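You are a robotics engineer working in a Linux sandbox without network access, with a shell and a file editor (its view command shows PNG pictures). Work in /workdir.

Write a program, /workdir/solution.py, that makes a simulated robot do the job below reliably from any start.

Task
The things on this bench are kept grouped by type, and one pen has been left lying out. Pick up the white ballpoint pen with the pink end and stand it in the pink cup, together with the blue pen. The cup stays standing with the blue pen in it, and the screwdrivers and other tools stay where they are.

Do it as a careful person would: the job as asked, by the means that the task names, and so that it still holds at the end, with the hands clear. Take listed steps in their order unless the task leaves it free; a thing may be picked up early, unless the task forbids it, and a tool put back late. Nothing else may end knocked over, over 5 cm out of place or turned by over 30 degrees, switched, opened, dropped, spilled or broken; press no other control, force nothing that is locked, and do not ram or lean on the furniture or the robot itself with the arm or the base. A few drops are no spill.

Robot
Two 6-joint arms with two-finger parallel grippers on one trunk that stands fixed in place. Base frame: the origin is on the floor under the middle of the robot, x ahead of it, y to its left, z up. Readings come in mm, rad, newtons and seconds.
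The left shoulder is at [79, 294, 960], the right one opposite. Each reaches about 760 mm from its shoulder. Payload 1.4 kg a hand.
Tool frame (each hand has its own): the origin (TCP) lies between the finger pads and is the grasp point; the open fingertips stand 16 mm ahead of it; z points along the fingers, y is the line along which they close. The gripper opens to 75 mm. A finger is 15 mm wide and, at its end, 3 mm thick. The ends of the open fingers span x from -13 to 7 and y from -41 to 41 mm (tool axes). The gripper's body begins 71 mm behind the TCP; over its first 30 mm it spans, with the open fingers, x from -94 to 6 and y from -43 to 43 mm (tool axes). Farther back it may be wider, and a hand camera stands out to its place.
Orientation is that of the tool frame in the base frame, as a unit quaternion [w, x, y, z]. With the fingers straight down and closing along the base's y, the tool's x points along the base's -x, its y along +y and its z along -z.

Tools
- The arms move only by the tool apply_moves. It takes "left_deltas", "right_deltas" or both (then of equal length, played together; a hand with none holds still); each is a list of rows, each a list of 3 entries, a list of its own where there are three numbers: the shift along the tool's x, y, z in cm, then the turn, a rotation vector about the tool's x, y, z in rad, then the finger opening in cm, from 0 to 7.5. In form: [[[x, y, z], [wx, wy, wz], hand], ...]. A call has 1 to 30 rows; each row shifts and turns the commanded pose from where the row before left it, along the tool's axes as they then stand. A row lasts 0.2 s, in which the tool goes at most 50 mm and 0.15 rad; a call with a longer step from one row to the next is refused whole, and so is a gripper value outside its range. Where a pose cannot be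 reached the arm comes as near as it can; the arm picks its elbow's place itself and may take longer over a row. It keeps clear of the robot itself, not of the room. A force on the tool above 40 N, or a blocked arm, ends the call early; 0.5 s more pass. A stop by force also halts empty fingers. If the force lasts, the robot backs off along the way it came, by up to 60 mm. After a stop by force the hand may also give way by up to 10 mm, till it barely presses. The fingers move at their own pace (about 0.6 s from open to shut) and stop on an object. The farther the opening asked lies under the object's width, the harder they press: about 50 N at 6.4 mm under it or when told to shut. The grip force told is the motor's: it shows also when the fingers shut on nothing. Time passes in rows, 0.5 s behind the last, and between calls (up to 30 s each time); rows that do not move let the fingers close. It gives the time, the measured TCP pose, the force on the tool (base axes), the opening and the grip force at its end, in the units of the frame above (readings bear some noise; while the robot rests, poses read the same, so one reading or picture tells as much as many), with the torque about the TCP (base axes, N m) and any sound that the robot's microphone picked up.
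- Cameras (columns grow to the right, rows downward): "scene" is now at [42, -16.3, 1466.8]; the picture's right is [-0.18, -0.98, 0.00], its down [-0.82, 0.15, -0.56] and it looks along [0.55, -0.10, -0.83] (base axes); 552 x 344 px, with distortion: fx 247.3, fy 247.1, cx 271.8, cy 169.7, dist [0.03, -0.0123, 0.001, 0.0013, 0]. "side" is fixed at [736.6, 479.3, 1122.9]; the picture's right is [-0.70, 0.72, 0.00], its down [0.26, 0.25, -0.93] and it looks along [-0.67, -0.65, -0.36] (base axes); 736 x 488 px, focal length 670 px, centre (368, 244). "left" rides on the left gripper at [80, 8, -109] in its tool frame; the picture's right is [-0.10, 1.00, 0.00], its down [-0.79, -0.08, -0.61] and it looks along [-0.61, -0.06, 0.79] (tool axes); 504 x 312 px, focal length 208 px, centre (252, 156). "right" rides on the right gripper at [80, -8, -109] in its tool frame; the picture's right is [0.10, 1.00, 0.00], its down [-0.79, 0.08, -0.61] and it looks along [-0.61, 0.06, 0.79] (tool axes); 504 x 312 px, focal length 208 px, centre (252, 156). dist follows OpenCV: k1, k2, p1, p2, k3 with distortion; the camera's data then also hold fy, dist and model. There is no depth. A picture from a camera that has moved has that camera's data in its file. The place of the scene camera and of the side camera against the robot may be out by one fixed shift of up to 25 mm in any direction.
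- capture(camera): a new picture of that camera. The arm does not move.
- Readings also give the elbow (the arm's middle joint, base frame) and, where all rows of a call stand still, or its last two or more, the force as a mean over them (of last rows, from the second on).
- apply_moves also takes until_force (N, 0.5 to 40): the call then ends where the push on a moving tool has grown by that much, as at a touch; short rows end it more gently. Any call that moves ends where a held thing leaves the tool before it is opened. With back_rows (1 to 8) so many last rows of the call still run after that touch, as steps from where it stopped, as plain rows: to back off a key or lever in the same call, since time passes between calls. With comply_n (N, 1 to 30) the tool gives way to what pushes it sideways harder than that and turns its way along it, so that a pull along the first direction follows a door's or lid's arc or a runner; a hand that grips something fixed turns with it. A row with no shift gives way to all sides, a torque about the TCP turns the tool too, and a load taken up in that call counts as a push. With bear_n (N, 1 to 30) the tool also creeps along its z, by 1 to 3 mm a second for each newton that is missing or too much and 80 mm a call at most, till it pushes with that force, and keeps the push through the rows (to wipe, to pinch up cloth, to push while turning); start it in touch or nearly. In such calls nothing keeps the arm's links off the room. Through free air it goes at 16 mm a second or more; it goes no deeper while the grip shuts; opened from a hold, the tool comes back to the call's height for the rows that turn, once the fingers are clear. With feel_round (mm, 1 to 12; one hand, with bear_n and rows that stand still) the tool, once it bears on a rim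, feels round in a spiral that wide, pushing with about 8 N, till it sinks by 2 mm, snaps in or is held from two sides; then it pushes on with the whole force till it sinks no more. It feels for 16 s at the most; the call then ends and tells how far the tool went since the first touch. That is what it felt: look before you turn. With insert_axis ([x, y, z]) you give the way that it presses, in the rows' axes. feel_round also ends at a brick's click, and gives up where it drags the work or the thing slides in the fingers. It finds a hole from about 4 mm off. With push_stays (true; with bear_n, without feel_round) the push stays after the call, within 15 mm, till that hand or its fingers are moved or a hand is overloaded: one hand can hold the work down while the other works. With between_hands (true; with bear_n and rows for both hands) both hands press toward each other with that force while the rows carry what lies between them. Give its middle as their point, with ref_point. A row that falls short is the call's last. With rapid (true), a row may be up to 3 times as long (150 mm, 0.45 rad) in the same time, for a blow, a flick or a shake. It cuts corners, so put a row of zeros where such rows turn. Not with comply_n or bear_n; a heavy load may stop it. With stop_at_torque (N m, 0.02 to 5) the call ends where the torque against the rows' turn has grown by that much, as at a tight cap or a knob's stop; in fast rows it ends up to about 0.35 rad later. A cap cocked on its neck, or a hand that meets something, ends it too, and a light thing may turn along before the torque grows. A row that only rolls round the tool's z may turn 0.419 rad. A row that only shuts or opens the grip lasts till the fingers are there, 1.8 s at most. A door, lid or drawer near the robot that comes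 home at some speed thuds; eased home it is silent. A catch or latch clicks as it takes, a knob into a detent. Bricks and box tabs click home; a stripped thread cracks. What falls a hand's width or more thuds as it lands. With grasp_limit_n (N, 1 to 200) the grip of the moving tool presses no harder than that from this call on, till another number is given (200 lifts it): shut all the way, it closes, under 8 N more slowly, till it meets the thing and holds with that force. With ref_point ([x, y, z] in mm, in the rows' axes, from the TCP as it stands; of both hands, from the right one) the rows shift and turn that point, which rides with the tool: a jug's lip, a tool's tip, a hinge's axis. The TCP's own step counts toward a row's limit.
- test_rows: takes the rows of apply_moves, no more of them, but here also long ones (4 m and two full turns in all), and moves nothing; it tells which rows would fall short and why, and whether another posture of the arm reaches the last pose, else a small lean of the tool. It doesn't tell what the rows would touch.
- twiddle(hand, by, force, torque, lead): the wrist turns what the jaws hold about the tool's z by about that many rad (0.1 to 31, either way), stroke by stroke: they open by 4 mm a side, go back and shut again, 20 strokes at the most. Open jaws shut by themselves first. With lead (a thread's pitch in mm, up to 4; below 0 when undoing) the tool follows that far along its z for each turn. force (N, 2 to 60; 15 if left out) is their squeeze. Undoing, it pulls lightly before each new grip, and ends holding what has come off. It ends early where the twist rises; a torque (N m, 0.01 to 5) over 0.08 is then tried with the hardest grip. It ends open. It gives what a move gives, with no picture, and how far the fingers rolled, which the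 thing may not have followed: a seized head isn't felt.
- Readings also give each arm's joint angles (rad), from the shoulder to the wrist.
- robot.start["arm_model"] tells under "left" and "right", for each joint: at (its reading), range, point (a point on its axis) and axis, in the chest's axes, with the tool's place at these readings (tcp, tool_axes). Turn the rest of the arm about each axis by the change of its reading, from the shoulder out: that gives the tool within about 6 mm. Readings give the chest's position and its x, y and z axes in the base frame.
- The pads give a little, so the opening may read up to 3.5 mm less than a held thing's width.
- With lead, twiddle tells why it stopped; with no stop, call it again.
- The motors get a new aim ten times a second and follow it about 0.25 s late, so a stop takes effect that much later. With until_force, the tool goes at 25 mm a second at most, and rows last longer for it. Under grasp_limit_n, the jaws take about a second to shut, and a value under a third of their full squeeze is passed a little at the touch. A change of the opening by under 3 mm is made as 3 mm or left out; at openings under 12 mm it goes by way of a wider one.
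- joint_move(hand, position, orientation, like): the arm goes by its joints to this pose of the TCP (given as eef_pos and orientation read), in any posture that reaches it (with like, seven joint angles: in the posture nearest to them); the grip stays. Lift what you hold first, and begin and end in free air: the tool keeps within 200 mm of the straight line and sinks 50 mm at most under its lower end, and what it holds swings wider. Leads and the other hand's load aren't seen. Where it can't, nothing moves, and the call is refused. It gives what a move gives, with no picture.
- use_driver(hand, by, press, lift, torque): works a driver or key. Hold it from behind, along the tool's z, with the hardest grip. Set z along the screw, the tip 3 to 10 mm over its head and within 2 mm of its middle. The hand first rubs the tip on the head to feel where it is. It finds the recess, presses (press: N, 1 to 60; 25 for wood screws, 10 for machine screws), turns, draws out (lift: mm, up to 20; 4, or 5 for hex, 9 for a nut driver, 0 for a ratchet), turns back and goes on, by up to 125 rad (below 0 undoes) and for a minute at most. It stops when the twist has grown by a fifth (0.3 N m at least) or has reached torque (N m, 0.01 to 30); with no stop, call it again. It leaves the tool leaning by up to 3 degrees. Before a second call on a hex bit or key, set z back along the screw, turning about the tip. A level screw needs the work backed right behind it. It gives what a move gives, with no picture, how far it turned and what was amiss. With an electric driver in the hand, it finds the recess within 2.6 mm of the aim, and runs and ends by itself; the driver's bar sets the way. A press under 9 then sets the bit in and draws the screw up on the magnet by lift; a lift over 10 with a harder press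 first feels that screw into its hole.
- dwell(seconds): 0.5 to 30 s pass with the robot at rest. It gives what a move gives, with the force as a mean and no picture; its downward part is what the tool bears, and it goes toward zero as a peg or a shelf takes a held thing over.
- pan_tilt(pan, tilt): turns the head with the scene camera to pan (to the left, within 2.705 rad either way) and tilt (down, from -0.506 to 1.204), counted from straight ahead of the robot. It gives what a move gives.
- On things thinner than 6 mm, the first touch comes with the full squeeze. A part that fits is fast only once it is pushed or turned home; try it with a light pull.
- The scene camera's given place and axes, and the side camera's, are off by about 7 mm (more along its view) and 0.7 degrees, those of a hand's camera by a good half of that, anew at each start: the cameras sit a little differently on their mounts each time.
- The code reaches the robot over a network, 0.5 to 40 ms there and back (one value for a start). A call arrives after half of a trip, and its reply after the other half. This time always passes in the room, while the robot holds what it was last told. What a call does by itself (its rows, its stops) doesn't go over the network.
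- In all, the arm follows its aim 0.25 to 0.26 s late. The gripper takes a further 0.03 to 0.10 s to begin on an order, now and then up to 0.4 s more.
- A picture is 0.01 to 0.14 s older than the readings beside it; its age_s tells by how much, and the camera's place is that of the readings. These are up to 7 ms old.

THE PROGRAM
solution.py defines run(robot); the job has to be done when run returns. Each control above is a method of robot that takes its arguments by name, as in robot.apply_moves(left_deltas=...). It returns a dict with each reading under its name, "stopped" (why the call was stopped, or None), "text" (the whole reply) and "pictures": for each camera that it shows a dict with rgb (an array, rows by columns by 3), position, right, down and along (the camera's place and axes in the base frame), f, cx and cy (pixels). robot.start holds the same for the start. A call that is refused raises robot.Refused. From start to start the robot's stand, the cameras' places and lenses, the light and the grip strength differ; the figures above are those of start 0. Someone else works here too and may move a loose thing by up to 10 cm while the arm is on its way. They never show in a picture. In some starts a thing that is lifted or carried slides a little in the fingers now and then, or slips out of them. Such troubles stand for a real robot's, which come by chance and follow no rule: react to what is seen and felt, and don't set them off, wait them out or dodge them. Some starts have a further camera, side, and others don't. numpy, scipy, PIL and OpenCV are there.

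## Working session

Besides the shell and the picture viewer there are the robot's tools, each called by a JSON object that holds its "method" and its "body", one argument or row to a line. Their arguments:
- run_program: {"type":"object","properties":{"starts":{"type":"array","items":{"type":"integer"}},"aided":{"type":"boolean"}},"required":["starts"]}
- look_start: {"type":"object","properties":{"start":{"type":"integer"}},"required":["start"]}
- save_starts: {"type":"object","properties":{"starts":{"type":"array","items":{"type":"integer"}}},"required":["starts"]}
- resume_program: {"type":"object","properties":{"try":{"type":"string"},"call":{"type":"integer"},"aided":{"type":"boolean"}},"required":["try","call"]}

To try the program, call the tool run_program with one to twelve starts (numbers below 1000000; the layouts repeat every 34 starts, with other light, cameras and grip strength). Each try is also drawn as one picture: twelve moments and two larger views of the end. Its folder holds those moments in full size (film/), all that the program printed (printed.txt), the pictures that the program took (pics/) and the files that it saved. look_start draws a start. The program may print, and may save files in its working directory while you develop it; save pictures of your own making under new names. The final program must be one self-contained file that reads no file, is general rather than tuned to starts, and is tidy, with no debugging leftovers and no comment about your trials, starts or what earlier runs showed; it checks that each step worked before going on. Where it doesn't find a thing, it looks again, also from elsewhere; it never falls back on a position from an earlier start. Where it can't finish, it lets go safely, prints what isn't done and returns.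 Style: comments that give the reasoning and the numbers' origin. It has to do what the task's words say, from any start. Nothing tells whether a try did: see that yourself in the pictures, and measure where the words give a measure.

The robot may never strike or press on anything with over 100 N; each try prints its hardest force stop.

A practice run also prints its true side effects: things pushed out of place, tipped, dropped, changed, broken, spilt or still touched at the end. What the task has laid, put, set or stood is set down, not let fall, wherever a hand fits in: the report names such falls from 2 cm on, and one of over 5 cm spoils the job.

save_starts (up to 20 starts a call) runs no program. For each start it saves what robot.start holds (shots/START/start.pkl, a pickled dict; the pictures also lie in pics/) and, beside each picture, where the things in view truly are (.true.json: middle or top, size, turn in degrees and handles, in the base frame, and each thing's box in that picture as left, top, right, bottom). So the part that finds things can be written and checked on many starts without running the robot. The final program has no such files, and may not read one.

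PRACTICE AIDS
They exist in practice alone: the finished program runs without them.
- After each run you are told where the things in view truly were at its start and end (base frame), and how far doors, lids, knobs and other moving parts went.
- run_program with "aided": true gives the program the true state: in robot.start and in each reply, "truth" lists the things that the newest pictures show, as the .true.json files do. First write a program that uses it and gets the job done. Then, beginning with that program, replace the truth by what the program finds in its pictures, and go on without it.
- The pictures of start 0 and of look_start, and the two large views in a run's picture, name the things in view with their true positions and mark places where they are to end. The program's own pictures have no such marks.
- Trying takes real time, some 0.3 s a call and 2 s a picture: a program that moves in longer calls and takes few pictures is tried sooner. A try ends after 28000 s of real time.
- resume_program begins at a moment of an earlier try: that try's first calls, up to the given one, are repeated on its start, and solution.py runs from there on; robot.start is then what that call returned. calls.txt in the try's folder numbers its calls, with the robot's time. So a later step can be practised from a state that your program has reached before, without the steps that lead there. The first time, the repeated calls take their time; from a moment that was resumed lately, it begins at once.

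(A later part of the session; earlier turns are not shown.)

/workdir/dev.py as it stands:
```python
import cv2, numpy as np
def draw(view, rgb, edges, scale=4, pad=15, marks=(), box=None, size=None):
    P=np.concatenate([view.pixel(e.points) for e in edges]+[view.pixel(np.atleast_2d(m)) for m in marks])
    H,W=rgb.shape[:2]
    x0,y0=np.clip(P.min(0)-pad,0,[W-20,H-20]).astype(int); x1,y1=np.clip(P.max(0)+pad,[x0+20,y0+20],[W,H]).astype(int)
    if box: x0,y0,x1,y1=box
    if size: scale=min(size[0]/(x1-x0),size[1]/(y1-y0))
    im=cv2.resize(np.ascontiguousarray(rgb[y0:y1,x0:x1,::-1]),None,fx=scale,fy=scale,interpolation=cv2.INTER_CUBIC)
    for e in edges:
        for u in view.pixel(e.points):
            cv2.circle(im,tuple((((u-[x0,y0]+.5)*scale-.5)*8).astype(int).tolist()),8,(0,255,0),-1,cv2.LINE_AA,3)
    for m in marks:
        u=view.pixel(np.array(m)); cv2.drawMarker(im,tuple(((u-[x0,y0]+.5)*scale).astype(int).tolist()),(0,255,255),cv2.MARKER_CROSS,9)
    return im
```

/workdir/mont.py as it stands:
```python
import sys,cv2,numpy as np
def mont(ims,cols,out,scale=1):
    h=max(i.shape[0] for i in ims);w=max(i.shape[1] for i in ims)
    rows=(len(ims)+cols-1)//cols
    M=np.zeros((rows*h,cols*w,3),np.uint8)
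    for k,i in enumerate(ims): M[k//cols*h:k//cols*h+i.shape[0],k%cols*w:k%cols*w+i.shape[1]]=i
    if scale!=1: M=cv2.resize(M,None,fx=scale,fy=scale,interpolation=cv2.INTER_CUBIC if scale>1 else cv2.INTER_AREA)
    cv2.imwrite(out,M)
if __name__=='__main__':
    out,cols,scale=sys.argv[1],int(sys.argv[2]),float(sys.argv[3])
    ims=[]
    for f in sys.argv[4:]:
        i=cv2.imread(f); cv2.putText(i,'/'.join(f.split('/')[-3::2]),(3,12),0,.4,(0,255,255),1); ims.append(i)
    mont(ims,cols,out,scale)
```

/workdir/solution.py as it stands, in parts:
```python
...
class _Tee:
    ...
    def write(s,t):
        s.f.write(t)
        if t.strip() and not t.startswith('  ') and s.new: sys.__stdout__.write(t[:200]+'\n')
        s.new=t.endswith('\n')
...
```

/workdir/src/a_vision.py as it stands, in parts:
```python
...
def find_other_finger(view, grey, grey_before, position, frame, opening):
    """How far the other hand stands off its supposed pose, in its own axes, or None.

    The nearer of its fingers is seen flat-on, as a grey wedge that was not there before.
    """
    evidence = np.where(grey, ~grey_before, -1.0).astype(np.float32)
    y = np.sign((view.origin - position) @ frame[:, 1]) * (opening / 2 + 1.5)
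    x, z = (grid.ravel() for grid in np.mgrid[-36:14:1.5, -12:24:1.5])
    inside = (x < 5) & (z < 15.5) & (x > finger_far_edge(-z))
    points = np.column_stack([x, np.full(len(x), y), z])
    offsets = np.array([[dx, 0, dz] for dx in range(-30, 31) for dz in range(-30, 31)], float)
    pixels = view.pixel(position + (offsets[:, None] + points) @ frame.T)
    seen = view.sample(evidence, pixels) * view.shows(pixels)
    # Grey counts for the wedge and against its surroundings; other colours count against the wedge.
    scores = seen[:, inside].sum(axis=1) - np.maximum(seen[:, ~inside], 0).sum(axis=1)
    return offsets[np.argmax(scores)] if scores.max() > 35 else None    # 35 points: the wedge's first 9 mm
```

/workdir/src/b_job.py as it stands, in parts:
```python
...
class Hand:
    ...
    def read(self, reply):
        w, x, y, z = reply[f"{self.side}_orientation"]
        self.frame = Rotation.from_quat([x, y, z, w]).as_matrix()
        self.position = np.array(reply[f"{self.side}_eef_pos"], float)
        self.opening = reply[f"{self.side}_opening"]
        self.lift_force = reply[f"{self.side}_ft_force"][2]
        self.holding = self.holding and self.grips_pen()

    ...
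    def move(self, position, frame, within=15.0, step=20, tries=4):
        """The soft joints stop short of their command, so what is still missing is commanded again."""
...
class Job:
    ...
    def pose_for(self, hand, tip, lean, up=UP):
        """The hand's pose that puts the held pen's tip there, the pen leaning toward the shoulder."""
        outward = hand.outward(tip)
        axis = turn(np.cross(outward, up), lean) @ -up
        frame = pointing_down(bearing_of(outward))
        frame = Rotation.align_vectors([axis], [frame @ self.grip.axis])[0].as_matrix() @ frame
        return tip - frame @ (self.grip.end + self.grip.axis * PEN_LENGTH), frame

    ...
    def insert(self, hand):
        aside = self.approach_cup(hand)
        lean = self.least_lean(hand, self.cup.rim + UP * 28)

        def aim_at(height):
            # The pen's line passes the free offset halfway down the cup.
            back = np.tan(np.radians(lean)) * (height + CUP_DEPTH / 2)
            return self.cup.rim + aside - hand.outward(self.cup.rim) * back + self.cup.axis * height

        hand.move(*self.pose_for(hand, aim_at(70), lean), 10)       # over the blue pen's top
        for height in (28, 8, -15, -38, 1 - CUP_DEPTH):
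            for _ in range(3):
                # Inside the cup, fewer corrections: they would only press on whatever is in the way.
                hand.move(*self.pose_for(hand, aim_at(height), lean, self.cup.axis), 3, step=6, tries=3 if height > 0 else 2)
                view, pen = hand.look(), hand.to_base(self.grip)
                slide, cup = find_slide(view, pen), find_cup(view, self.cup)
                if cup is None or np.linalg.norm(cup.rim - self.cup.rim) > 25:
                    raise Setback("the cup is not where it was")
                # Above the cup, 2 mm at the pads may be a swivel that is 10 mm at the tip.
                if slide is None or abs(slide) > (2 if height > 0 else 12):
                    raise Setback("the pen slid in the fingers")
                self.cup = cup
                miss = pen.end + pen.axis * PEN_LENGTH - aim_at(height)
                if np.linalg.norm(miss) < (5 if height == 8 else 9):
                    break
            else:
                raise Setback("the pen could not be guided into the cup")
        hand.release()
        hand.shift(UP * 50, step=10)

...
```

```bash
cd /workdir; sed -n 420,480p src/b_job.py; echo -------; cat src/z_dev.py; echo ------; cat src/y_scen.py; echo -----; cat mks.py; cat mk.sh; cat summ.py
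```

```text
                return True
            hand = self.pick(pen)
            if self.way < 0:
                self.put_down(hand)
                return False
            self.hand_over(hand)
        self.measure_grip(self.holder())
        self.insert(self.holder())
        return False

    def recover(self):
        """Empty hands back off. A pen that is held crosswise is laid down, to be picked afresh."""
        for hand in self.hands:
            if not hand.holding and (hand.position[2] < CLEAR_Z + 60 or hand.opening < OPEN - 5):
                hand.release()
                hand.shift(-60 * hand.frame[:, 2])
            if not hand.holding:
                hand.park()
        if self.holder() and self.grip is None:
            self.put_down(self.holder())
        elif self.holder():
            self.holder().rise(CLEAR_Z + PEN_LENGTH - 30)

    def let_go(self):
        """Leave the pen on the bench and clear the hands."""
        self.recover()
        hand = self.holder()
        if hand:
            # With its tip on the mat and leaning well over, it has only a short way to topple.
            spot = self.home.end + self.home.axis * BARREL_END
            for height in (CLEAR_Z - BENCH_Z, 10):
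                hand.move(*self.pose_for(hand, spot + UP * height, 30), 10)
            hand.touch_down()
            hand.release()
        for hand in self.hands:
            hand.park()


def run(robot):
    job = Job(robot)
    trouble = None
    for _ in range(10):     # a plain job takes two rounds: one to do it and one to see it done
        try:
            if trouble:
                job.recover()
            trouble = None
            if job.attempt():
                print("Done: the white pen stands in the cup" +
                      (" with the blue pen." if job.blue_pen_in_cup() else ", but the blue pen was not seen in it."))
                return
        except (Setback, robot.Refused) as setback:
            trouble = str(setback)
            print(f"Setback: {trouble}.")
    try:
        job.let_go()
    except (Setback, robot.Refused) as setback:
        print(f"Setback while letting go: {setback}.")
    print("Not done: the white pen was not seen to stand in the cup.")
-------


# ======== development hooks (not part of the final program)
import sys, pickle, traceback
_LOG=[]; _CUR={}
def _fmt(a): return np.round(np.array(a,float),1).tolist()
class _Spy:
    def __init__(s,robot): s._r=robot; s.start=robot.start; s.Refused=robot.Refused; s.n=0
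    def __getattr__(s,name):
        f=getattr(s._r,name)
        def g(**k):
            r=f(**k); s.n+=1
            if name=='apply_moves' and 'inject' in globals(): r=inject(s._r,r) or r
            tr={t['name']:t for t in r.get('truth',[])}
            ts=' '.join(f"{a}={tr[n]['centre']}/{tr[n]['yaw']}/{tr[n]['tilt']}" for a,n in(('PEN','ballpoint pen'),('CUP','pen cup'),('GEL','gel pen')) if n in tr)
            if name=='apply_moves':
                h='left' if 'left_deltas' in k else 'right'
                extra=[l for l in r['text'].split('\n') if not l.startswith(('left_','right_','chest','head','time','left joints','right joints','truth'))]
                print(f"  #{s.n} t{r['time']} {h[0]} n{len(k[h+'_deltas'])} {r[h+'_eef_pos']} F{r[h+'_ft_force']} op{r[h+'_opening']}",r['stopped'] or '',*extra)
                _CUR['r']={a:b for a,b in r.items() if a not in('pictures',)}
            elif name=='capture':
                print(f"  #{s.n} CAP{len(_LOG)} {k['camera']} {ts}")
                _LOG.append(dict(cam=k['camera'],pic=r['pictures'][k['camera']],r=_CUR.get('r'),truth=tr,finds=[],n=s.n))
            elif name=='test_rows': print(f"  #{s.n} test",r['text'][:110])
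            return r
        return g
def _wrap(name):
    f=globals()[name]
    def g(view,*a,**k):
        o=f(view,*a,**k); d='None'
        if isinstance(o,Pen):
            w=o
            d=f"end {_fmt(o.end)} axis {np.round(o.axis,3).tolist()} tip {_fmt(o.end+140*o.axis)}"
        elif isinstance(o,Cup): d=f"rim {_fmt(o.rim)} axis {np.round(o.axis,3).tolist()}"
        elif name in('find_mount_error','find_blue_pen'): d=f'{np.round(o[0],2).tolist()} {o[1]:.2f}'
        elif o is not None: d=str(np.round(o,2).tolist()) if isinstance(o,np.ndarray) else str(o)
        print('   >',name,d)
        q=w if isinstance(o,Pen) else o
        for c in _LOG[-3:]:
            if c['pic'] is view._pic: c['finds'].append((name,tuple(q) if isinstance(q,tuple) else q,view.origin.copy(),[tuple(x) if isinstance(x,tuple) else x for x in a])); c['cast']=view.cast
        return o
    globals()[name]=g
for _n in [n for n in list(globals()) if n.startswith('find_') and n!='find_pen']: _wrap(_n)
_vi=View.__init__
def _vi2(s,p,*a,**k): _vi(s,p,*a,**k); s._pic=p
View.__init__=_vi2
def _m(name,after):
    f=getattr(Job,name)
    def g(s,*a,**k):
        print('  ==',name); _CUR['job']=s; _CUR['step']=name; _CUR['k']=0
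        o=f(s,*a,**k); after(s); return o
    setattr(Job,name,g)
def _pg(s): print('   grip',s.grip)
for _n in('hand_over','measure_grip'): _m(_n,_pg)
for _n in('survey','pick','put_down','insert','recover','let_go','locate_cup'): _m(_n,lambda s:0)
_run=run
class _Tee:
    def __init__(s): s.f=open('trace.txt','w')
    def write(s,t):
        s.f.write(t)
        if t.strip() and not t.startswith('  ') and s.new: sys.__stdout__.write(t[:200]+'\n')
        s.new=t.endswith('\n')
    new=True
    def flush(s): s.f.flush()
def run(robot):
    sys.stdout=_Tee()
    try: _run(_Spy(robot))
    except Exception: traceback.print_exc(file=sys.stdout)
    finally:
        sys.stdout.flush(); sys.stdout=sys.__stdout__; pickle.dump(_LOG,open('log.pkl','wb'))
------

# ======== development scenarios (not part of the final program)
def _fresh(robot):
    r=robot.apply_moves(left_deltas=[[[0,0,0],[0,0,0],7.5]]*3,right_deltas=[[[0,0,0],[0,0,0],7.5]]*3)
    st=dict(r); st['pictures']={k:robot.capture(camera=k)['pictures'][k] for k in('right','left','scene')}
    robot.start=st
def move_pen(robot,dx,dy,yaw):
    job=Job(robot); pen=job.survey(); hand=job.pick(pen)
    spot=job.home.end+job.home.axis*PICK_AT+[dx,dy,0]
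    job.home=Pen(spot-heading(yaw)*PICK_AT,heading(yaw)); job.put_down(hand)
    for h in job.hands: h.park()
    _fresh(robot)
def move_cup(robot,dx,dy):
    job=Job(robot); job.survey()
    for h in job.hands: h.park()
    h=job.hands[1]; h.aim_opening=75; fr=pointing_down(-60)
    for z,b in((120,40),(70,0)):
        h.move(job.cup.rim+UP*z-heading(-60)*b,fr,4); job.cup=find_cup(h.look()) or job.cup
    h.move(job.cup.rim-UP*2+heading(-60)*4,fr,3,step=8)
    h.set_opening(0,grasp_limit_n=8); p=h.position.copy()
    h.move(p+UP*12,fr,5); h.move(p+UP*12+[dx,dy,0],fr,5,step=8); h.touch_down(); h.set_opening(75,grasp_limit_n=200); h.shift(UP*90,step=10); h.park()
    _fresh(robot)
_DROPS=[]; _LATE=[]
def inject(robot,r):
    _CUR['k']=_CUR.get('k',0)+1
    if _LATE and _CUR.get('armed') and _CUR['step']==_LATE[0][0]:
        code=_LATE.pop(0)[1]; keep=dict(_CUR); _CUR['armed']=False; sp=_CUR['spy']
        j=Job(sp)
        for h in j.hands: h.read(r)
        for h in j.hands: h.park()
        _fresh(sp); exec(code,globals(),{'robot':sp}); print('  LATE MOVE OVER')
        _CUR.update(keep); return sp.start
    if not _DROPS or not _CUR.get('armed'): return
    step,cond=_DROPS[0]; job=_CUR['job']; h=job.holder()
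    if _CUR['step']==step and h and cond(_CUR['k'],h,r):
        _DROPS.pop(0); print('  INJECTED DROP')
        robot.apply_moves(**{h.side+'_deltas':[[[0,0,0],[0,0,0],1.6]]*3})
        return robot.apply_moves(**{h.side+'_deltas':[[[0,0,0],[0,0,0],0]]*3})
def scenario(robot):
    _CUR['spy']=robot; key=tuple(robot.start['right_eef_pos'])
    for k,(n,code) in _SCEN.items():
        if np.allclose(k,key,atol=.6):
            print('Scenario',n,code); exec(code,globals(),{'robot':robot})
    print('  PRELUDE OVER'); _CUR['armed']=True
-----
# build with scenarios: python3 mks.py start "code" start "code" ...
import sys,pickle
a=sys.argv[1:]; S={}
for n,c in zip(a[::2],a[1::2]): S[tuple(pickle.load(open(f'shots/{n}/start.pkl','rb'))['right_eef_pos'])]=(n,c)
z=open('src/z_dev.py').read().replace("try: _run(_Spy(robot))","try: sp=_Spy(robot); scenario(sp); _run(sp)")
open('solution.py','w').write(open('src/a_vision.py').read()+open('src/b_job.py').read()+open('src/y_scen.py').read()+f'_SCEN={S!r}\n'+z)
cat src/a_vision.py src/b_job.py src/z_dev.py > solution.py; python3 -c "import solution"
import sys,glob,re,numpy as np
for d in sorted(sum((glob.glob(f'runs/{int(a):03d}_*') for a in sys.argv[1:]),[])):
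    t=open(d+'/trace.txt').read()
    miss=re.findall(r'find_other_finger (.*)',t)
    g=re.findall(r'grip Pen\(end=array\(\[(.*?)\]\), axis=array\(\[(.*?)\]',t,re.S)
    gs=[f"{np.fromstring(a,sep=',')[0]:.0f},{np.fromstring(a,sep=',')[2]:.0f}/{np.degrees(np.arcsin(np.fromstring(b,sep=',')[0])):.0f}" for a,b in g]
    ho=re.findall(r'PEN=\S+ \S+ \S+/\S+/(\d+)',t.split('== hand_over')[1].split('== measure')[0]) if '== hand_over' in t else []
    print(d[5:].replace('_start','s'),'ho',len(miss),'tilt',*ho[:1],*ho[-1:],'grip',*gs[:3],'slide',*[round(float(x),1) if x!='None' else x for x in re.findall(r'find_slide (\S+)',t)][:9],'held-None' if 'held_pen None' in t else '','OOR' if 'out of reach' in t else '', 'lastz',*[' '.join(x) for x in re.findall(r'PEN=\[\S+ \S+ (\S+)\]\S*/(\d+) [^\n]*\n(?:   [^\n]*\n)*  #\d+ t\S+ [lr] n2 [^\n]*op3[34]\.',t)[-1:]])
```

```bash
cd /workdir; python3 - <<'E'
p='src/b_job.py'; s=open(p).read()
old="""                hand.move(*self.pose_for(hand, aim_at(height), lean, self.cup.axis), 3, step=6, tries=3 if height > 0 else 2)
"""
new="""                tries = 3 if height > 0 else 2
                hand.move(*self.pose_for(hand, aim_at(height), lean, self.cup.axis), 3, step=6, tries=tries)
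"""
assert old in s; s=s.replace(old,new); open(p,'w').write(s)
p='src/a_vision.py'; s=open(p).read()
s=s.replace("the wedge's first 9 mm","the wedge's first 8 mm"); open(p,'w').write(s)
E
awk 'length>120{print FILENAME": "FNR}' src/a_vision.py src/b_job.py; sh mk.sh; python3 -m pyflakes solution.py 2>/dev/null | head
```

```text
(no output)
```

{"method": "run_program", "body": {
  "starts": [32,33,34,35,36,37],
  "aided": true
}}

```text
start 32: the program ran to its end; ended at 87 s after 86 calls; force stops 0; side effects: none; picture: runs/016_start32/film.png
truly, at the start (base frame, mm): ballpoint pen middle [301.0, -57.0, 768.0], turned -90.0 degrees; cup top [360.0, 100.0, 764.0], turned -90.0 degrees; gel pen middle [354.0, 113.0, 815.0], turned -96.0 degrees; near holder jaw middle [334.0, 200.0, 776.0], slid to 0.0 (shut -18.0, open 18.0); ribbon cable middle [339.0, -133.0, 774.0], turned -99.0 degrees; phone battery middle [344.0, -136.0, 773.0], turned -99.0 degrees; speaker module middle [282.0, -126.0, 771.0], turned -99.0 degrees; far holder jaw middle [403.0, 208.0, 776.0], slid to 0.0 (shut -18.0, open 18.0); opened phone middle [351.0, -137.0, 772.0], turned -99.0 degrees; board holder middle [368.0, 215.0, 770.0], turned -83.0 degrees; near clamp screw middle [286.0, 193.0, 772.0], turned to -0.0 degrees (shut -3240.0, open 3240.0); pen cup middle [360.0, 100.0, 790.0], turned -90.0 degrees; repair mat middle [351.0, -124.0, 761.0], turned -88.0 degrees; board cover middle [406.0, -146.0, 779.0], turned -99.0 degrees; far clamp screw middle [452.0, 215.0, 772.0], turned to 0.0 degrees (shut -3240.0, open 3240.0); leg of the blue tweezers middle [286.0, -242.0, 768.0], turned to -0.0 degrees (shut 0.0, open 4.0)
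truly, at the end (base frame, mm): ballpoint pen middle [343.0, 110.0, 826.0], turned 179.0 degrees; cup top [360.0, 100.0, 764.0], turned -90.0 degrees; temperature down key middle [293.0, -373.0, 868.0], slid to -0.0 (shut 0.0, open 2.0); temperature up key middle [283.0, -395.0, 868.0], slid to -0.0 (shut 0.0, open 2.0); gel pen middle [355.0, 112.0, 814.0], turned -98.0 degrees; near clamp screw middle [286.0, 193.0, 772.0], turned to -0.0 degrees (shut -3240.0, open 3240.0); near holder jaw middle [334.0, 200.0, 776.0], slid to 0.0 (shut -18.0, open 18.0); air flow dial middle [283.0, -382.0, 834.0], turned to 120.0 degrees (shut 0.0, open 240.0); leg of the blue tweezers middle [286.0, -242.0, 768.0], turned to -0.0 degrees (shut 0.0, open 4.0); tweezers middle [294.0, -237.0, 768.0], turned -123.0 degrees; warm preset key middle [270.0, -424.0, 868.0], slid to -0.0 (shut 0.0, open 2.0); speaker module middle [282.0, -126.0, 771.0], turned -99.0 degrees; ribbon cable middle [339.0, -133.0, 774.0], turned -99.0 degrees; phone battery middle [344.0, -136.0, 773.0], turned -99.0 degrees; precision screwdriver middle [376.0, -231.0, 768.0], turned -90.0 degrees; board holder middle [368.0, 215.0, 770.0], turned -83.0 degrees
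truly, parts that move: near holder jaw slides from -18 (shut) to 18 (open) mm: 0 at the start, 0 to 0 on the way, 0 at the end; far holder jaw slides from -18 (shut) to 18 (open) mm: 0 at the start, 0 to 0 on the way, 0 at the end; near clamp screw turns from -3240 (shut) to 3240 (open) degrees: -0 at the start, -0 to -0 on the way, -0 at the end; far clamp screw turns from -3240 (shut) to 3240 (open) degrees: 0 at the start, 0 to 0 on the way, 0 at the end; leg of the blue tweezers turns from 0 (shut) to 4 (open) degrees: -0 at the start, -0 to -0 on the way, -0 at the end; temperature down key slides from 0 (shut) to 2 (open) mm: -0 at the start, -0 to -0 on the way, -0 at the end; air flow dial turns from 0 (shut) to 240 (open) degrees: 120 at the start, 120 to 120 on the way, 120 at the end; warm preset key slides from 0 (shut) to 2 (open) mm: -0 at the start, -0 to -0 on the way, -0 at the end
Setback: the pen slid in the fingers.
Done: the white pen stands in the cup with the blue pen.

start 33: the program ran to its end; ended at 67 s after 68 calls; force stops 0; side effects: none; picture: runs/016_start33/film.png
truly, at the start (base frame, mm): ballpoint pen middle [301.0, -57.0, 768.0], turned -90.0 degrees; cup top [360.0, 100.0, 764.0], turned -90.0 degrees; ribbon cable middle [339.0, -133.0, 774.0], turned -99.0 degrees; phone battery middle [344.0, -136.0, 773.0], turned -99.0 degrees; speaker module middle [282.0, -126.0, 771.0], turned -99.0 degrees; opened phone middle [351.0, -137.0, 772.0], turned -99.0 degrees; gel pen middle [354.0, 113.0, 815.0], turned -96.0 degrees; repair mat middle [351.0, -124.0, 761.0], turned -88.0 degrees; board cover middle [406.0, -146.0, 779.0], turned -99.0 degrees; glue tube middle [503.0, -105.0, 867.0],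 turned -90.0 degrees; near clamp screw middle [286.0, 193.0, 772.0], turned to -0.0 degrees (shut -3240.0, open 3240.0); phone back cover middle [412.0, -94.0, 767.0], turned -87.0 degrees; near holder jaw middle [334.0, 200.0, 776.0], slid to 0.0 (shut -18.0, open 18.0); sim tray middle [415.0, -71.0, 765.0], turned -104.0 degrees; cross screwdriver middle [503.0, -168.0, 849.0], turned -90.0 degrees; pen cup middle [360.0, 100.0, 790.0], turned -90.0 degrees
truly, at the end (base frame, mm): ballpoint pen middle [342.0, 107.0, 826.0], turned -144.0 degrees; cup top [360.0, 100.0, 764.0], turned -90.0 degrees; temperature down key middle [293.0, -373.0, 868.0], slid to -0.0 (shut 0.0, open 2.0); gel pen middle [354.0, 112.0, 815.0], turned -97.0 degrees; near clamp screw middle [286.0, 193.0, 772.0], turned to -0.0 degrees (shut -3240.0, open 3240.0); temperature up key middle [283.0, -395.0, 868.0], slid to -0.0 (shut 0.0, open 2.0); near holder jaw middle [334.0, 200.0, 776.0], slid to 0.0 (shut -18.0, open 18.0); leg of the blue tweezers middle [286.0, -242.0, 768.0], turned to -0.0 degrees (shut 0.0, open 4.0); tweezers middle [294.0, -237.0, 768.0], turned -123.0 degrees; air flow dial middle [283.0, -382.0, 834.0], turned to 120.0 degrees (shut 0.0, open 240.0); speaker module middle [282.0, -126.0, 771.0], turned -99.0 degrees; ribbon cable middle [339.0, -133.0, 774.0], turned -99.0 degrees; phone battery middle [344.0, -136.0, 773.0], turned -99.0 degrees; board holder middle [368.0, 215.0, 770.0], turned -83.0 degrees; warm preset key middle [270.0, -424.0, 868.0], slid to -0.0 (shut 0.0, open 2.0); pen cup middle [360.0, 100.0, 790.0], turned -90.0 degrees
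truly, parts that move: near clamp screw turns from -3240 (shut) to 3240 (open) degrees: -0 at the start, -0 to -0 on the way, -0 at the end; near holder jaw slides from -18 (shut) to 18 (open) mm: 0 at the start, 0 to 0 on the way, 0 at the end; temperature up key slides from 0 (shut) to 2 (open) mm: -0 at the start, -0 to -0 on the way, -0 at the end; leg of the blue tweezers turns from 0 (shut) to 4 (open) degrees: -0 at the start, -0 to -0 on the way, -0 at the end; far holder jaw slides from -18 (shut) to 18 (open) mm: 0 at the start, 0 to 0 on the way, 0 at the end; air flow dial turns from 0 (shut) to 240 (open) degrees: 120 at the start, 120 to 120 on the way, 120 at the end; warm preset key slides from 0 (shut) to 2 (open) mm: -0 at the start, -0 to -0 on the way, -0 at the end; temperature down key slides from 0 (shut) to 2 (open) mm: -0 at the start, -0 to -0 on the way, -0 at the end
Done: the white pen stands in the cup with the blue pen.

start 34: the program ran to its end; ended at 64 s after 64 calls; force stops 0; side effects: none; picture: runs/016_start34/film.png
truly, at the start (base frame, mm): ballpoint pen middle [351.0, -7.0, 768.0], turned -90.0 degrees; cup top [410.0, 150.0, 764.0], turned -90.0 degrees; speaker module middle [332.0, -76.0, 771.0], turned -99.0 degrees; gel pen middle [404.0, 162.0, 815.0], turned -96.0 degrees; near clamp screw middle [336.0, 243.0, 772.0], turned to -0.0 degrees (shut -3240.0, open 3240.0); ribbon cable middle [389.0, -83.0, 774.0], turned -99.0 degrees; phone battery middle [394.0, -86.0, 773.0], turned -99.0 degrees; near holder jaw middle [384.0, 250.0, 776.0], slid to 0.0 (shut -18.0, open 18.0); opened phone middle [401.0, -87.0, 772.0], turned -99.0 degrees; repair mat middle [401.0, -74.0, 761.0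], turned -88.0 degrees; pen cup middle [410.0, 150.0, 790.0], turned -90.0 degrees; board holder middle [418.0, 265.0, 770.0], turned -83.0 degrees; leg of the blue tweezers middle [336.0, -192.0, 768.0], turned to -0.0 degrees (shut 0.0, open 4.0); far holder jaw middle [453.0, 258.0, 776.0], slid to 0.0 (shut -18.0, open 18.0); tweezers middle [344.0, -187.0, 768.0], turned -123.0 degrees; board cover middle [456.0, -96.0, 779.0], turned -99.0 degrees
truly, at the end (base frame, mm): ballpoint pen middle [392.0, 158.0, 826.0], turned -139.0 degrees; cup top [410.0, 150.0, 764.0], turned -90.0 degrees; temperature down key middle [343.0, -323.0, 868.0], slid to -0.0 (shut 0.0, open 2.0); temperature up key middle [333.0, -345.0, 868.0], slid to -0.0 (shut 0.0, open 2.0); air flow dial middle [333.0, -332.0, 834.0], turned to 120.0 degrees (shut 0.0, open 240.0); warm preset key middle [320.0, -374.0, 868.0], slid to -0.0 (shut 0.0, open 2.0); gel pen middle [405.0, 163.0, 815.0], turned -97.0 degrees; near clamp screw middle [336.0, 243.0, 772.0], turned to -0.0 degrees (shut -3240.0, open 3240.0); tweezers middle [344.0, -187.0, 768.0], turned -123.0 degrees; leg of the blue tweezers middle [336.0, -192.0, 768.0], turned to -0.0 degrees (shut 0.0, open 4.0); station power switch middle [318.0, -373.0, 829.0], turned to 12.0 degrees (shut -12.0, open 12.0); near holder jaw middle [384.0, 250.0, 776.0], slid to 0.0 (shut -18.0, open 18.0); pen cup middle [410.0, 150.0, 790.0], turned -90.0 degrees; glue wad middle [381.0, -243.0, 763.0], turned -91.0 degrees; speaker module middle [332.0, -76.0, 771.0], turned -99.0 degrees; tape scrap middle [369.0, 127.0, 760.0], turned -90.0 degrees
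truly, parts that move: near clamp screw turns from -3240 (shut) to 3240 (open) degrees: -0 at the start, -0 to -0 on the way, -0 at the end; near holder jaw slides from -18 (shut) to 18 (open) mm: 0 at the start, 0 to 0 on the way, 0 at the end; leg of the blue tweezers turns from 0 (shut) to 4 (open) degrees: -0 at the start, -0 to -0 on the way, -0 at the end; far holder jaw slides from -18 (shut) to 18 (open) mm: 0 at the start, 0 to 0 on the way, 0 at the end; air flow dial turns from 0 (shut) to 240 (open) degrees: 120 at the start, 120 to 120 on the way, 120 at the end; station power switch turns from -12 (shut) to 12 (open) degrees: 12 at the start, 12 to 12 on the way, 12 at the end; temperature down key slides from 0 (shut) to 2 (open) mm: -0 at the start, -0 to -0 on the way, -0 at the end; temperature up key slides from 0 (shut) to 2 (open) mm: -0 at the start, -0 to -0 on the way, -0 at the end
Done: the white pen stands in the cup with the blue pen.

start 35: the program ran to its end; ended at 63 s after 62 calls; force stops 0; side effects: none; picture: runs/016_start35/film.png
truly, at the start (base frame, mm): ballpoint pen middle [351.0, -107.0, 768.0], turned -90.0 degrees; cup top [410.0, 50.0, 764.0], turned -90.0 degrees; speaker module middle [332.0, -176.0, 771.0], turned -99.0 degrees; ribbon cable middle [389.0, -183.0, 774.0], turned -99.0 degrees; phone battery middle [394.0, -186.0, 773.0], turned -99.0 degrees; opened phone middle [401.0, -187.0, 772.0], turned -99.0 degrees; gel pen middle [404.0, 62.0, 815.0], turned -96.0 degrees; repair mat middle [401.0, -174.0, 761.0], turned -88.0 degrees; volume key middle [408.0, -250.0, 764.0], turned -90.0 degrees; leg of the blue tweezers middle [336.0, -292.0, 768.0], turned to -0.0 degrees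 (shut 0.0, open 4.0); board cover middle [456.0, -196.0, 779.0], turned -99.0 degrees; near clamp screw middle [336.0, 143.0, 772.0], turned to -0.0 degrees (shut -3240.0, open 3240.0); tweezers middle [344.0, -287.0, 768.0], turned -123.0 degrees; precision screwdriver middle [426.0, -281.0, 768.0], turned -90.0 degrees; near holder jaw middle [384.0, 150.0, 776.0], slid to 0.0 (shut -18.0, open 18.0); pen cup middle [410.0, 50.0, 790.0], turned -90.0 degrees
truly, at the end (base frame, mm): ballpoint pen middle [393.0, 59.0, 826.0], turned -179.0 degrees; cup top [410.0, 50.0, 764.0], turned -90.0 degrees; speaker module middle [332.0, -176.0, 771.0], turned -99.0 degrees; near clamp screw middle [336.0, 143.0, 772.0], turned to -0.0 degrees (shut -3240.0, open 3240.0); ribbon cable middle [389.0, -183.0, 774.0], turned -99.0 degrees; phone battery middle [394.0, -186.0, 773.0], turned -99.0 degrees; leg of the blue tweezers middle [336.0, -292.0, 768.0], turned to -0.0 degrees (shut 0.0, open 4.0); tweezers middle [344.0, -287.0, 768.0], turned -123.0 degrees; near holder jaw middle [384.0, 150.0, 776.0], slid to 0.0 (shut -18.0, open 18.0); temperature down key middle [343.0, -423.0, 868.0], slid to -0.0 (shut 0.0, open 2.0); opened phone middle [401.0, -187.0, 772.0], turned -99.0 degrees; gel pen middle [405.0, 62.0, 814.0], turned -105.0 degrees; repair mat middle [401.0, -174.0, 761.0], turned -88.0 degrees; volume key middle [408.0, -250.0, 764.0], turned -90.0 degrees; temperature up key middle [333.0, -445.0, 868.0], slid to -0.0 (shut 0.0, open 2.0); board holder middle [418.0, 165.0, 770.0], turned -83.0 degrees
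truly, parts that move: leg of the blue tweezers turns from 0 (shut) to 4 (open) degrees: -0 at the start, -0 to -0 on the way, -0 at the end; near clamp screw turns from -3240 (shut) to 3240 (open) degrees: -0 at the start, -0 to -0 on the way, -0 at the end; near holder jaw slides from -18 (shut) to 18 (open) mm: 0 at the start, 0 to 0 on the way, 0 at the end; far holder jaw slides from -18 (shut) to 18 (open) mm: 0 at the start, 0 to 0 on the way, 0 at the end; temperature down key slides from 0 (shut) to 2 (open) mm: -0 at the start, -0 to -0 on the way, -0 at the end; air flow dial turns from 0 (shut) to 240 (open) degrees: 120 at the start, 120 to 120 on the way, 120 at the end; far clamp screw turns from -3240 (shut) to 3240 (open) degrees: 0 at the start, 0 to 0 on the way, 0 at the end; temperature up key slides from 0 (shut) to 2 (open) mm: -0 at the start, -0 to -0 on the way, -0 at the end
Done: the white pen stands in the cup with the blue pen.

start 36: the program ran to its end; ended at 70 s after 72 calls; force stops 0; side effects: none; picture: runs/016_start36/film.png
truly, at the start (base frame, mm): ballpoint pen middle [301.0, -57.0, 768.0], turned -90.0 degrees; cup top [360.0, 100.0, 764.0], turned -90.0 degrees; ribbon cable middle [339.0, -133.0, 774.0], turned -99.0 degrees; phone battery middle [344.0, -136.0, 773.0], turned -99.0 degrees; speaker module middle [282.0, -126.0, 771.0], turned -99.0 degrees; opened phone middle [351.0, -137.0, 772.0], turned -99.0 degrees; repair mat middle [351.0, -124.0, 761.0], turned -88.0 degrees; board cover middle [406.0, -146.0, 779.0], turned -99.0 degrees; leg of the blue tweezers middle [286.0, -242.0, 768.0], turned to -0.0 degrees (shut 0.0, open 4.0); glue tube middle [503.0, -105.0, 867.0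], turned -90.0 degrees; precision screwdriver middle [376.0, -231.0, 768.0], turned -90.0 degrees; cross screwdriver middle [503.0, -168.0, 849.0], turned -90.0 degrees; phone back cover middle [412.0, -94.0, 767.0], turned -87.0 degrees; tweezers middle [294.0, -237.0, 768.0], turned -123.0 degrees; gel pen middle [354.0, 113.0, 815.0], turned -96.0 degrees; pentalobe screwdriver middle [502.0, -191.0, 842.0], turned -90.0 degrees
truly, at the end (base frame, mm): ballpoint pen middle [342.0, 109.0, 826.0], turned -139.0 degrees; cup top [359.0, 99.0, 764.0], turned -91.0 degrees; temperature down key middle [293.0, -373.0, 868.0], slid to -0.0 (shut 0.0, open 2.0); temperature up key middle [283.0, -395.0, 868.0], slid to -0.0 (shut 0.0, open 2.0); gel pen middle [354.0, 112.0, 815.0], turned -99.0 degrees; near clamp screw middle [286.0, 193.0, 772.0], turned to -0.0 degrees (shut -3240.0, open 3240.0); leg of the blue tweezers middle [286.0, -242.0, 768.0], turned to -0.0 degrees (shut 0.0, open 4.0); air flow dial middle [283.0, -382.0, 834.0], turned to 120.0 degrees (shut 0.0, open 240.0); near holder jaw middle [334.0, 200.0, 776.0], slid to 0.0 (shut -18.0, open 18.0); tweezers middle [294.0, -237.0, 768.0], turned -123.0 degrees; speaker module middle [282.0, -126.0, 771.0], turned -99.0 degrees; warm preset key middle [270.0, -424.0, 868.0], slid to -0.0 (shut 0.0, open 2.0); ribbon cable middle [339.0, -134.0, 774.0], turned -99.0 degrees; phone battery middle [344.0, -136.0, 773.0], turned -99.0 degrees; precision screwdriver middle [376.0, -231.0, 768.0], turned -90.0 degrees; opened phone middle [351.0, -137.0, 772.0], turned -99.0 degrees
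truly, parts that move: leg of the blue tweezers turns from 0 (shut) to 4 (open) degrees: -0 at the start, -0 to -0 on the way, -0 at the end; temperature down key slides from 0 (shut) to 2 (open) mm: -0 at the start, -0 to -0 on the way, -0 at the end; air flow dial turns from 0 (shut) to 240 (open) degrees: 120 at the start, 120 to 120 on the way, 120 at the end; near clamp screw turns from -3240 (shut) to 3240 (open) degrees: -0 at the start, -0 to -0 on the way, -0 at the end; near holder jaw slides from -18 (shut) to 18 (open) mm: 0 at the start, 0 to 0 on the way, 0 at the end; pump dish slides from 0 (shut) to 7 (open) mm: -0 at the start, -0 to -0 on the way, -0 at the end; far holder jaw slides from -18 (shut) to 18 (open) mm: 0 at the start, 0 to 0 on the way, 0 at the end; far clamp screw turns from -3240 (shut) to 3240 (open) degrees: 0 at the start, 0 to 0 on the way, 0 at the end
Done: the white pen stands in the cup with the blue pen.

start 37: the program ran to its end; ended at 64 s after 63 calls; force stops 0; side effects: none; picture: runs/016_start37/film.png
truly, at the start (base frame, mm): ballpoint pen middle [351.0, -7.0, 768.0], turned -90.0 degrees; cup top [410.0, 150.0, 764.0], turned -90.0 degrees; gel pen middle [404.0, 162.0, 815.0], turned -96.0 degrees; near clamp screw middle [336.0, 243.0, 772.0], turned to -0.0 degrees (shut -3240.0, open 3240.0); near holder jaw middle [384.0, 250.0, 776.0], slid to 0.0 (shut -18.0, open 18.0); speaker module middle [332.0, -76.0, 771.0], turned -99.0 degrees; pen cup middle [410.0, 150.0, 790.0], turned -90.0 degrees; board holder middle [418.0, 265.0, 770.0], turned -83.0 degrees; ribbon cable middle [389.0, -83.0, 774.0], turned -99.0 degrees; phone battery middle [394.0, -86.0, 773.0],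 turned -99.0 degrees; far holder jaw middle [453.0, 258.0, 776.0], slid to 0.0 (shut -18.0, open 18.0); opened phone middle [401.0, -87.0, 772.0], turned -99.0 degrees; leg of the blue tweezers middle [336.0, -192.0, 768.0], turned to -0.0 degrees (shut 0.0, open 4.0); tweezers middle [344.0, -187.0, 768.0], turned -123.0 degrees; repair mat middle [401.0, -74.0, 761.0], turned -88.0 degrees; temperature down key middle [343.0, -323.0, 868.0], slid to -0.0 (shut 0.0, open 2.0)
truly, at the end (base frame, mm): ballpoint pen middle [391.0, 154.0, 826.0], turned 155.0 degrees; cup top [410.0, 150.0, 764.0], turned -90.0 degrees; temperature down key middle [343.0, -323.0, 868.0], slid to -0.0 (shut 0.0, open 2.0); temperature up key middle [333.0, -345.0, 868.0], slid to -0.0 (shut 0.0, open 2.0); warm preset key middle [320.0, -374.0, 868.0], slid to -0.0 (shut 0.0, open 2.0); air flow dial middle [333.0, -332.0, 834.0], turned to 120.0 degrees (shut 0.0, open 240.0); gel pen middle [404.0, 163.0, 815.0], turned -93.0 degrees; station power switch middle [318.0, -373.0, 829.0], turned to 12.0 degrees (shut -12.0, open 12.0); near clamp screw middle [336.0, 243.0, 772.0], turned to -0.0 degrees (shut -3240.0, open 3240.0); tweezers middle [344.0, -187.0, 768.0], turned -123.0 degrees; leg of the blue tweezers middle [336.0, -192.0, 768.0], turned to -0.0 degrees (shut 0.0, open 4.0); near holder jaw middle [384.0, 250.0, 776.0], slid to 0.0 (shut -18.0, open 18.0); glue wad middle [381.0, -243.0, 763.0], turned -91.0 degrees; pen cup middle [410.0, 150.0, 790.0], turned -90.0 degrees; hot air station middle [388.0, -401.0, 843.0], turned -114.0 degrees; hot air handpiece middle [330.0, -438.0, 854.0], turned -108.0 degrees
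truly, parts that move: near clamp screw turns from -3240 (shut) to 3240 (open) degrees: -0 at the start, -0 to -0 on the way, -0 at the end; near holder jaw slides from -18 (shut) to 18 (open) mm: 0 at the start, 0 to 0 on the way, 0 at the end; far holder jaw slides from -18 (shut) to 18 (open) mm: 0 at the start, 0 to 0 on the way, 0 at the end; leg of the blue tweezers turns from 0 (shut) to 4 (open) degrees: -0 at the start, -0 to -0 on the way, -0 at the end; temperature down key slides from 0 (shut) to 2 (open) mm: -0 at the start, -0 to -0 on the way, -0 at the end; temperature up key slides from 0 (shut) to 2 (open) mm: -0 at the start, -0 to -0 on the way, -0 at the end; warm preset key slides from 0 (shut) to 2 (open) mm: -0 at the start, -0 to -0 on the way, -0 at the end; air flow dial turns from 0 (shut) to 240 (open) degrees: 120 at the start, 120 to 120 on the way, 120 at the end
Done: the white pen stands in the cup with the blue pen.
```

```bash
cd /workdir; python3 summ.py 16; cat show.py | head -40
```

```text
016s32 ho 1 tilt 58 58 grip -8,-16/17 -6,-14/15 -6,-12/15 slide -5.8 2.1 0.7 0.7 2.4 2.4 0.0 0.0 0.0   lastz 840.0 8
016s33 ho 2 tilt 53 53 grip -7,-14/17 -3,-14/12 slide -0.8 0.8 -0.4 -0.5 -0.4 -0.5 -0.5   lastz 834.0 6
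016s34 ho 2 tilt 51 51 grip -8,-12/17 -7,-9/17 slide 1.0 3.7 -0.1 -0.0 -0.1 -0.1 -0.0   lastz 837.0 7
016s35 ho 1 tilt 54 54 grip -9,-12/17 -6,-10/12 slide -1.3 2.2 -0.4 -0.4 -0.4 -0.4 -0.3   lastz 836.0 6
016s36 ho 3 tilt 58 58 grip -5,-10/17 -7,-8/20 slide -4.2 1.0 0.3 0.3 0.3 0.2 0.2   lastz 838.0 8
016s37 ho 2 tilt 62 62 grip -10,-7/17 -9,-4/17 slide -4.6 3.1 -0.0 -0.0 -0.0 -0.0 -0.0   lastz 840.0 8
import sys,pickle,glob; sys.path.insert(0,'src')
from a_vision import *
from mont import mont
from dev import draw
def rundir(a):
    a=str(a); n,_,s=a.partition("s"); return sorted(glob.glob(f"runs/{int(n):03d}_start{s}" if s else f"runs/{int(n):03d}_*"))[0]
def load(a): return pickle.load(open(rundir(a)+'/log.pkl','rb'))
def pose(r,h):
    q=r[h+'_orientation']; return np.array(r[h+'_eef_pos'],float), Rotation.from_quat([*q[1:],q[0]]).as_matrix()
def overlay(c,size=(500,400),full=False,tag=''):
    v=View(c['pic'],c.get('cast')); E=[];M=[]
    for name,o,origin,a in c['finds']:
        if name=='find_slide' and any(f[0]=='find_held_pen' for f in c['finds']): continue
        if o is None or 'mount' in name: continue
        v.origin=origin
        if name=='find_cup': E+=cup_outline(Cup(*o),v.origin); M.append(o[0])
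        elif name=='find_blue_pen': M.append(np.array(a[0][0])+np.array(o[0] if len(o)==2 else o)*30)
        elif name=='find_slide': pen=Pen(*a[0]); E+=pen_outline(pen,v.origin); M.append(pen.end+140*pen.axis)
        elif name=='find_other_finger':
            pb,Rb,op=a[2:]; y=np.sign((v.origin-pb)@Rb[:,1])*(op/2+1.5); b=np.linspace(-15,20,12)
            E.append(Edge(pb+(np.r_[np.c_[b*0+5,b*0+y,-b],np.c_[finger_far_edge(b),b*0+y,-b]]+o)@Rb.T,None,None))
        elif isinstance(o,tuple) and len(o)==2: pen=Pen(*o); E+=pen_outline(pen,v.origin); M.append(pen.end+140*pen.axis)
    rgb=c['pic']['rgb']; H,W=rgb.shape[:2]
    if not E: E=[Edge(v.origin[None]+v.axes[:,2]*100,None,None)]; full=True
    im=draw(v,rgb,E,size=size,pad=25,marks=M,box=(0,0,W,H) if full else None)
    cv2.putText(im,tag+c['cam'],(3,14),0,.5,(0,255,255),1); return im
if __name__=='__main__':
    ims=[]; full='-f' in sys.argv; args=[a for a in sys.argv[1:] if a!='-f']
    for a in args:
        r,_,idx=a.partition(':'); L=load(r)
        for i in ([int(i) for i in idx.split(',')] if idx else range(len(L))):
            if i<len(L): ims.append(overlay(L[i],(504,312) if full else (330,330),full,f'{r}:{i%len(L)} '))
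    mont(ims,min(len(ims),3 if full else 5),'v/a.png')
```

View /workdir/runs/016_start32/film.png

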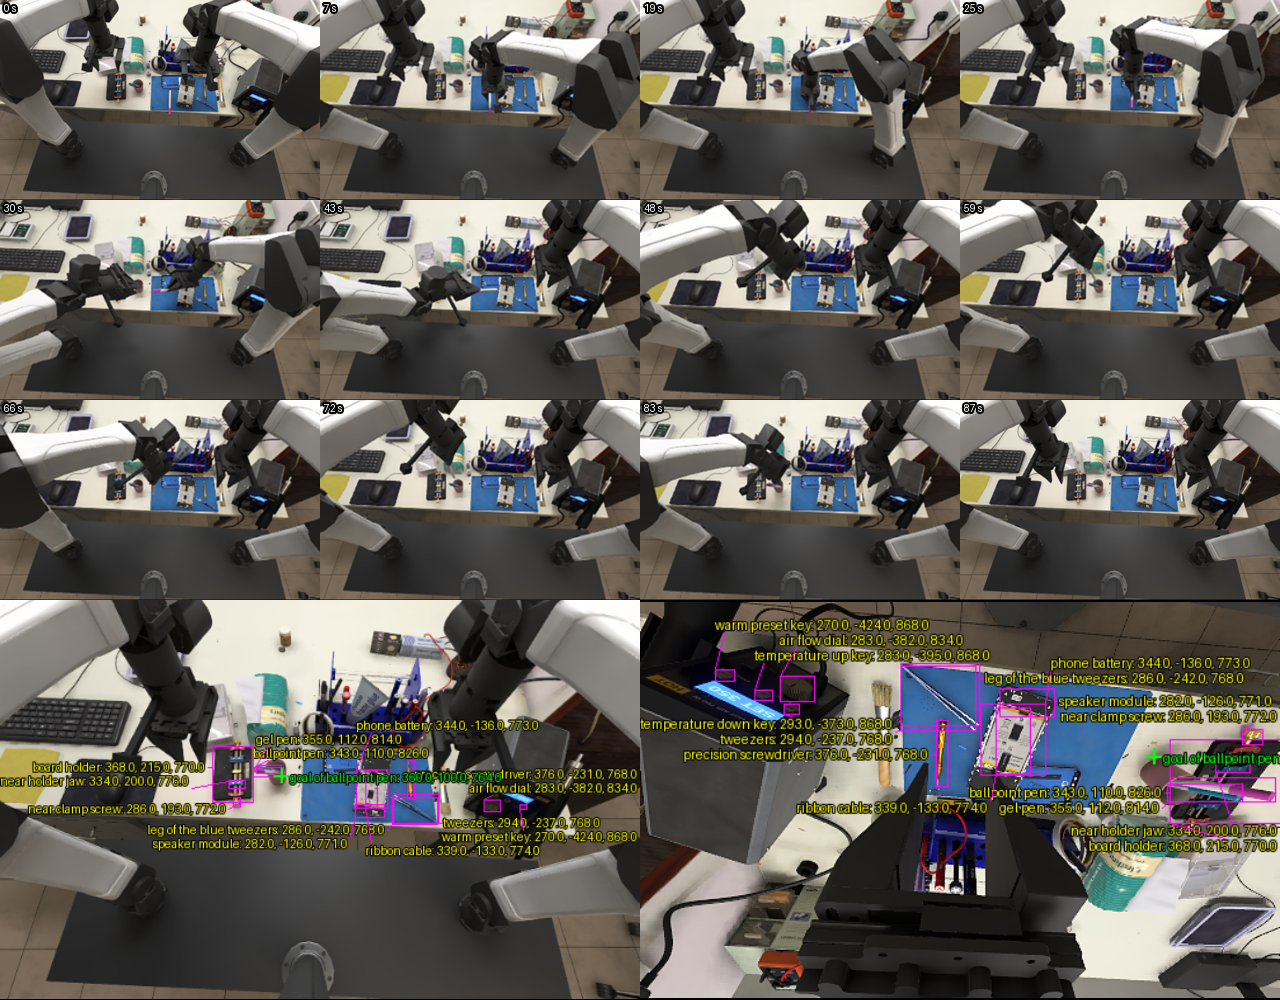

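```bash
cd /workdir; python3 mks.py 0 "move_pen(robot,-5,50,90)" 1 "_LATE.append(('pick','move_pen(robot,-10,70,-30)'))" 2 "_LATE.append(('pick','move_cup(robot,-50,-30)'))" 3 "_LATE.append(('pick','move_pen(robot,0,45,25)'))"; python3 -c "import solution"
```

```text
(no output)
```

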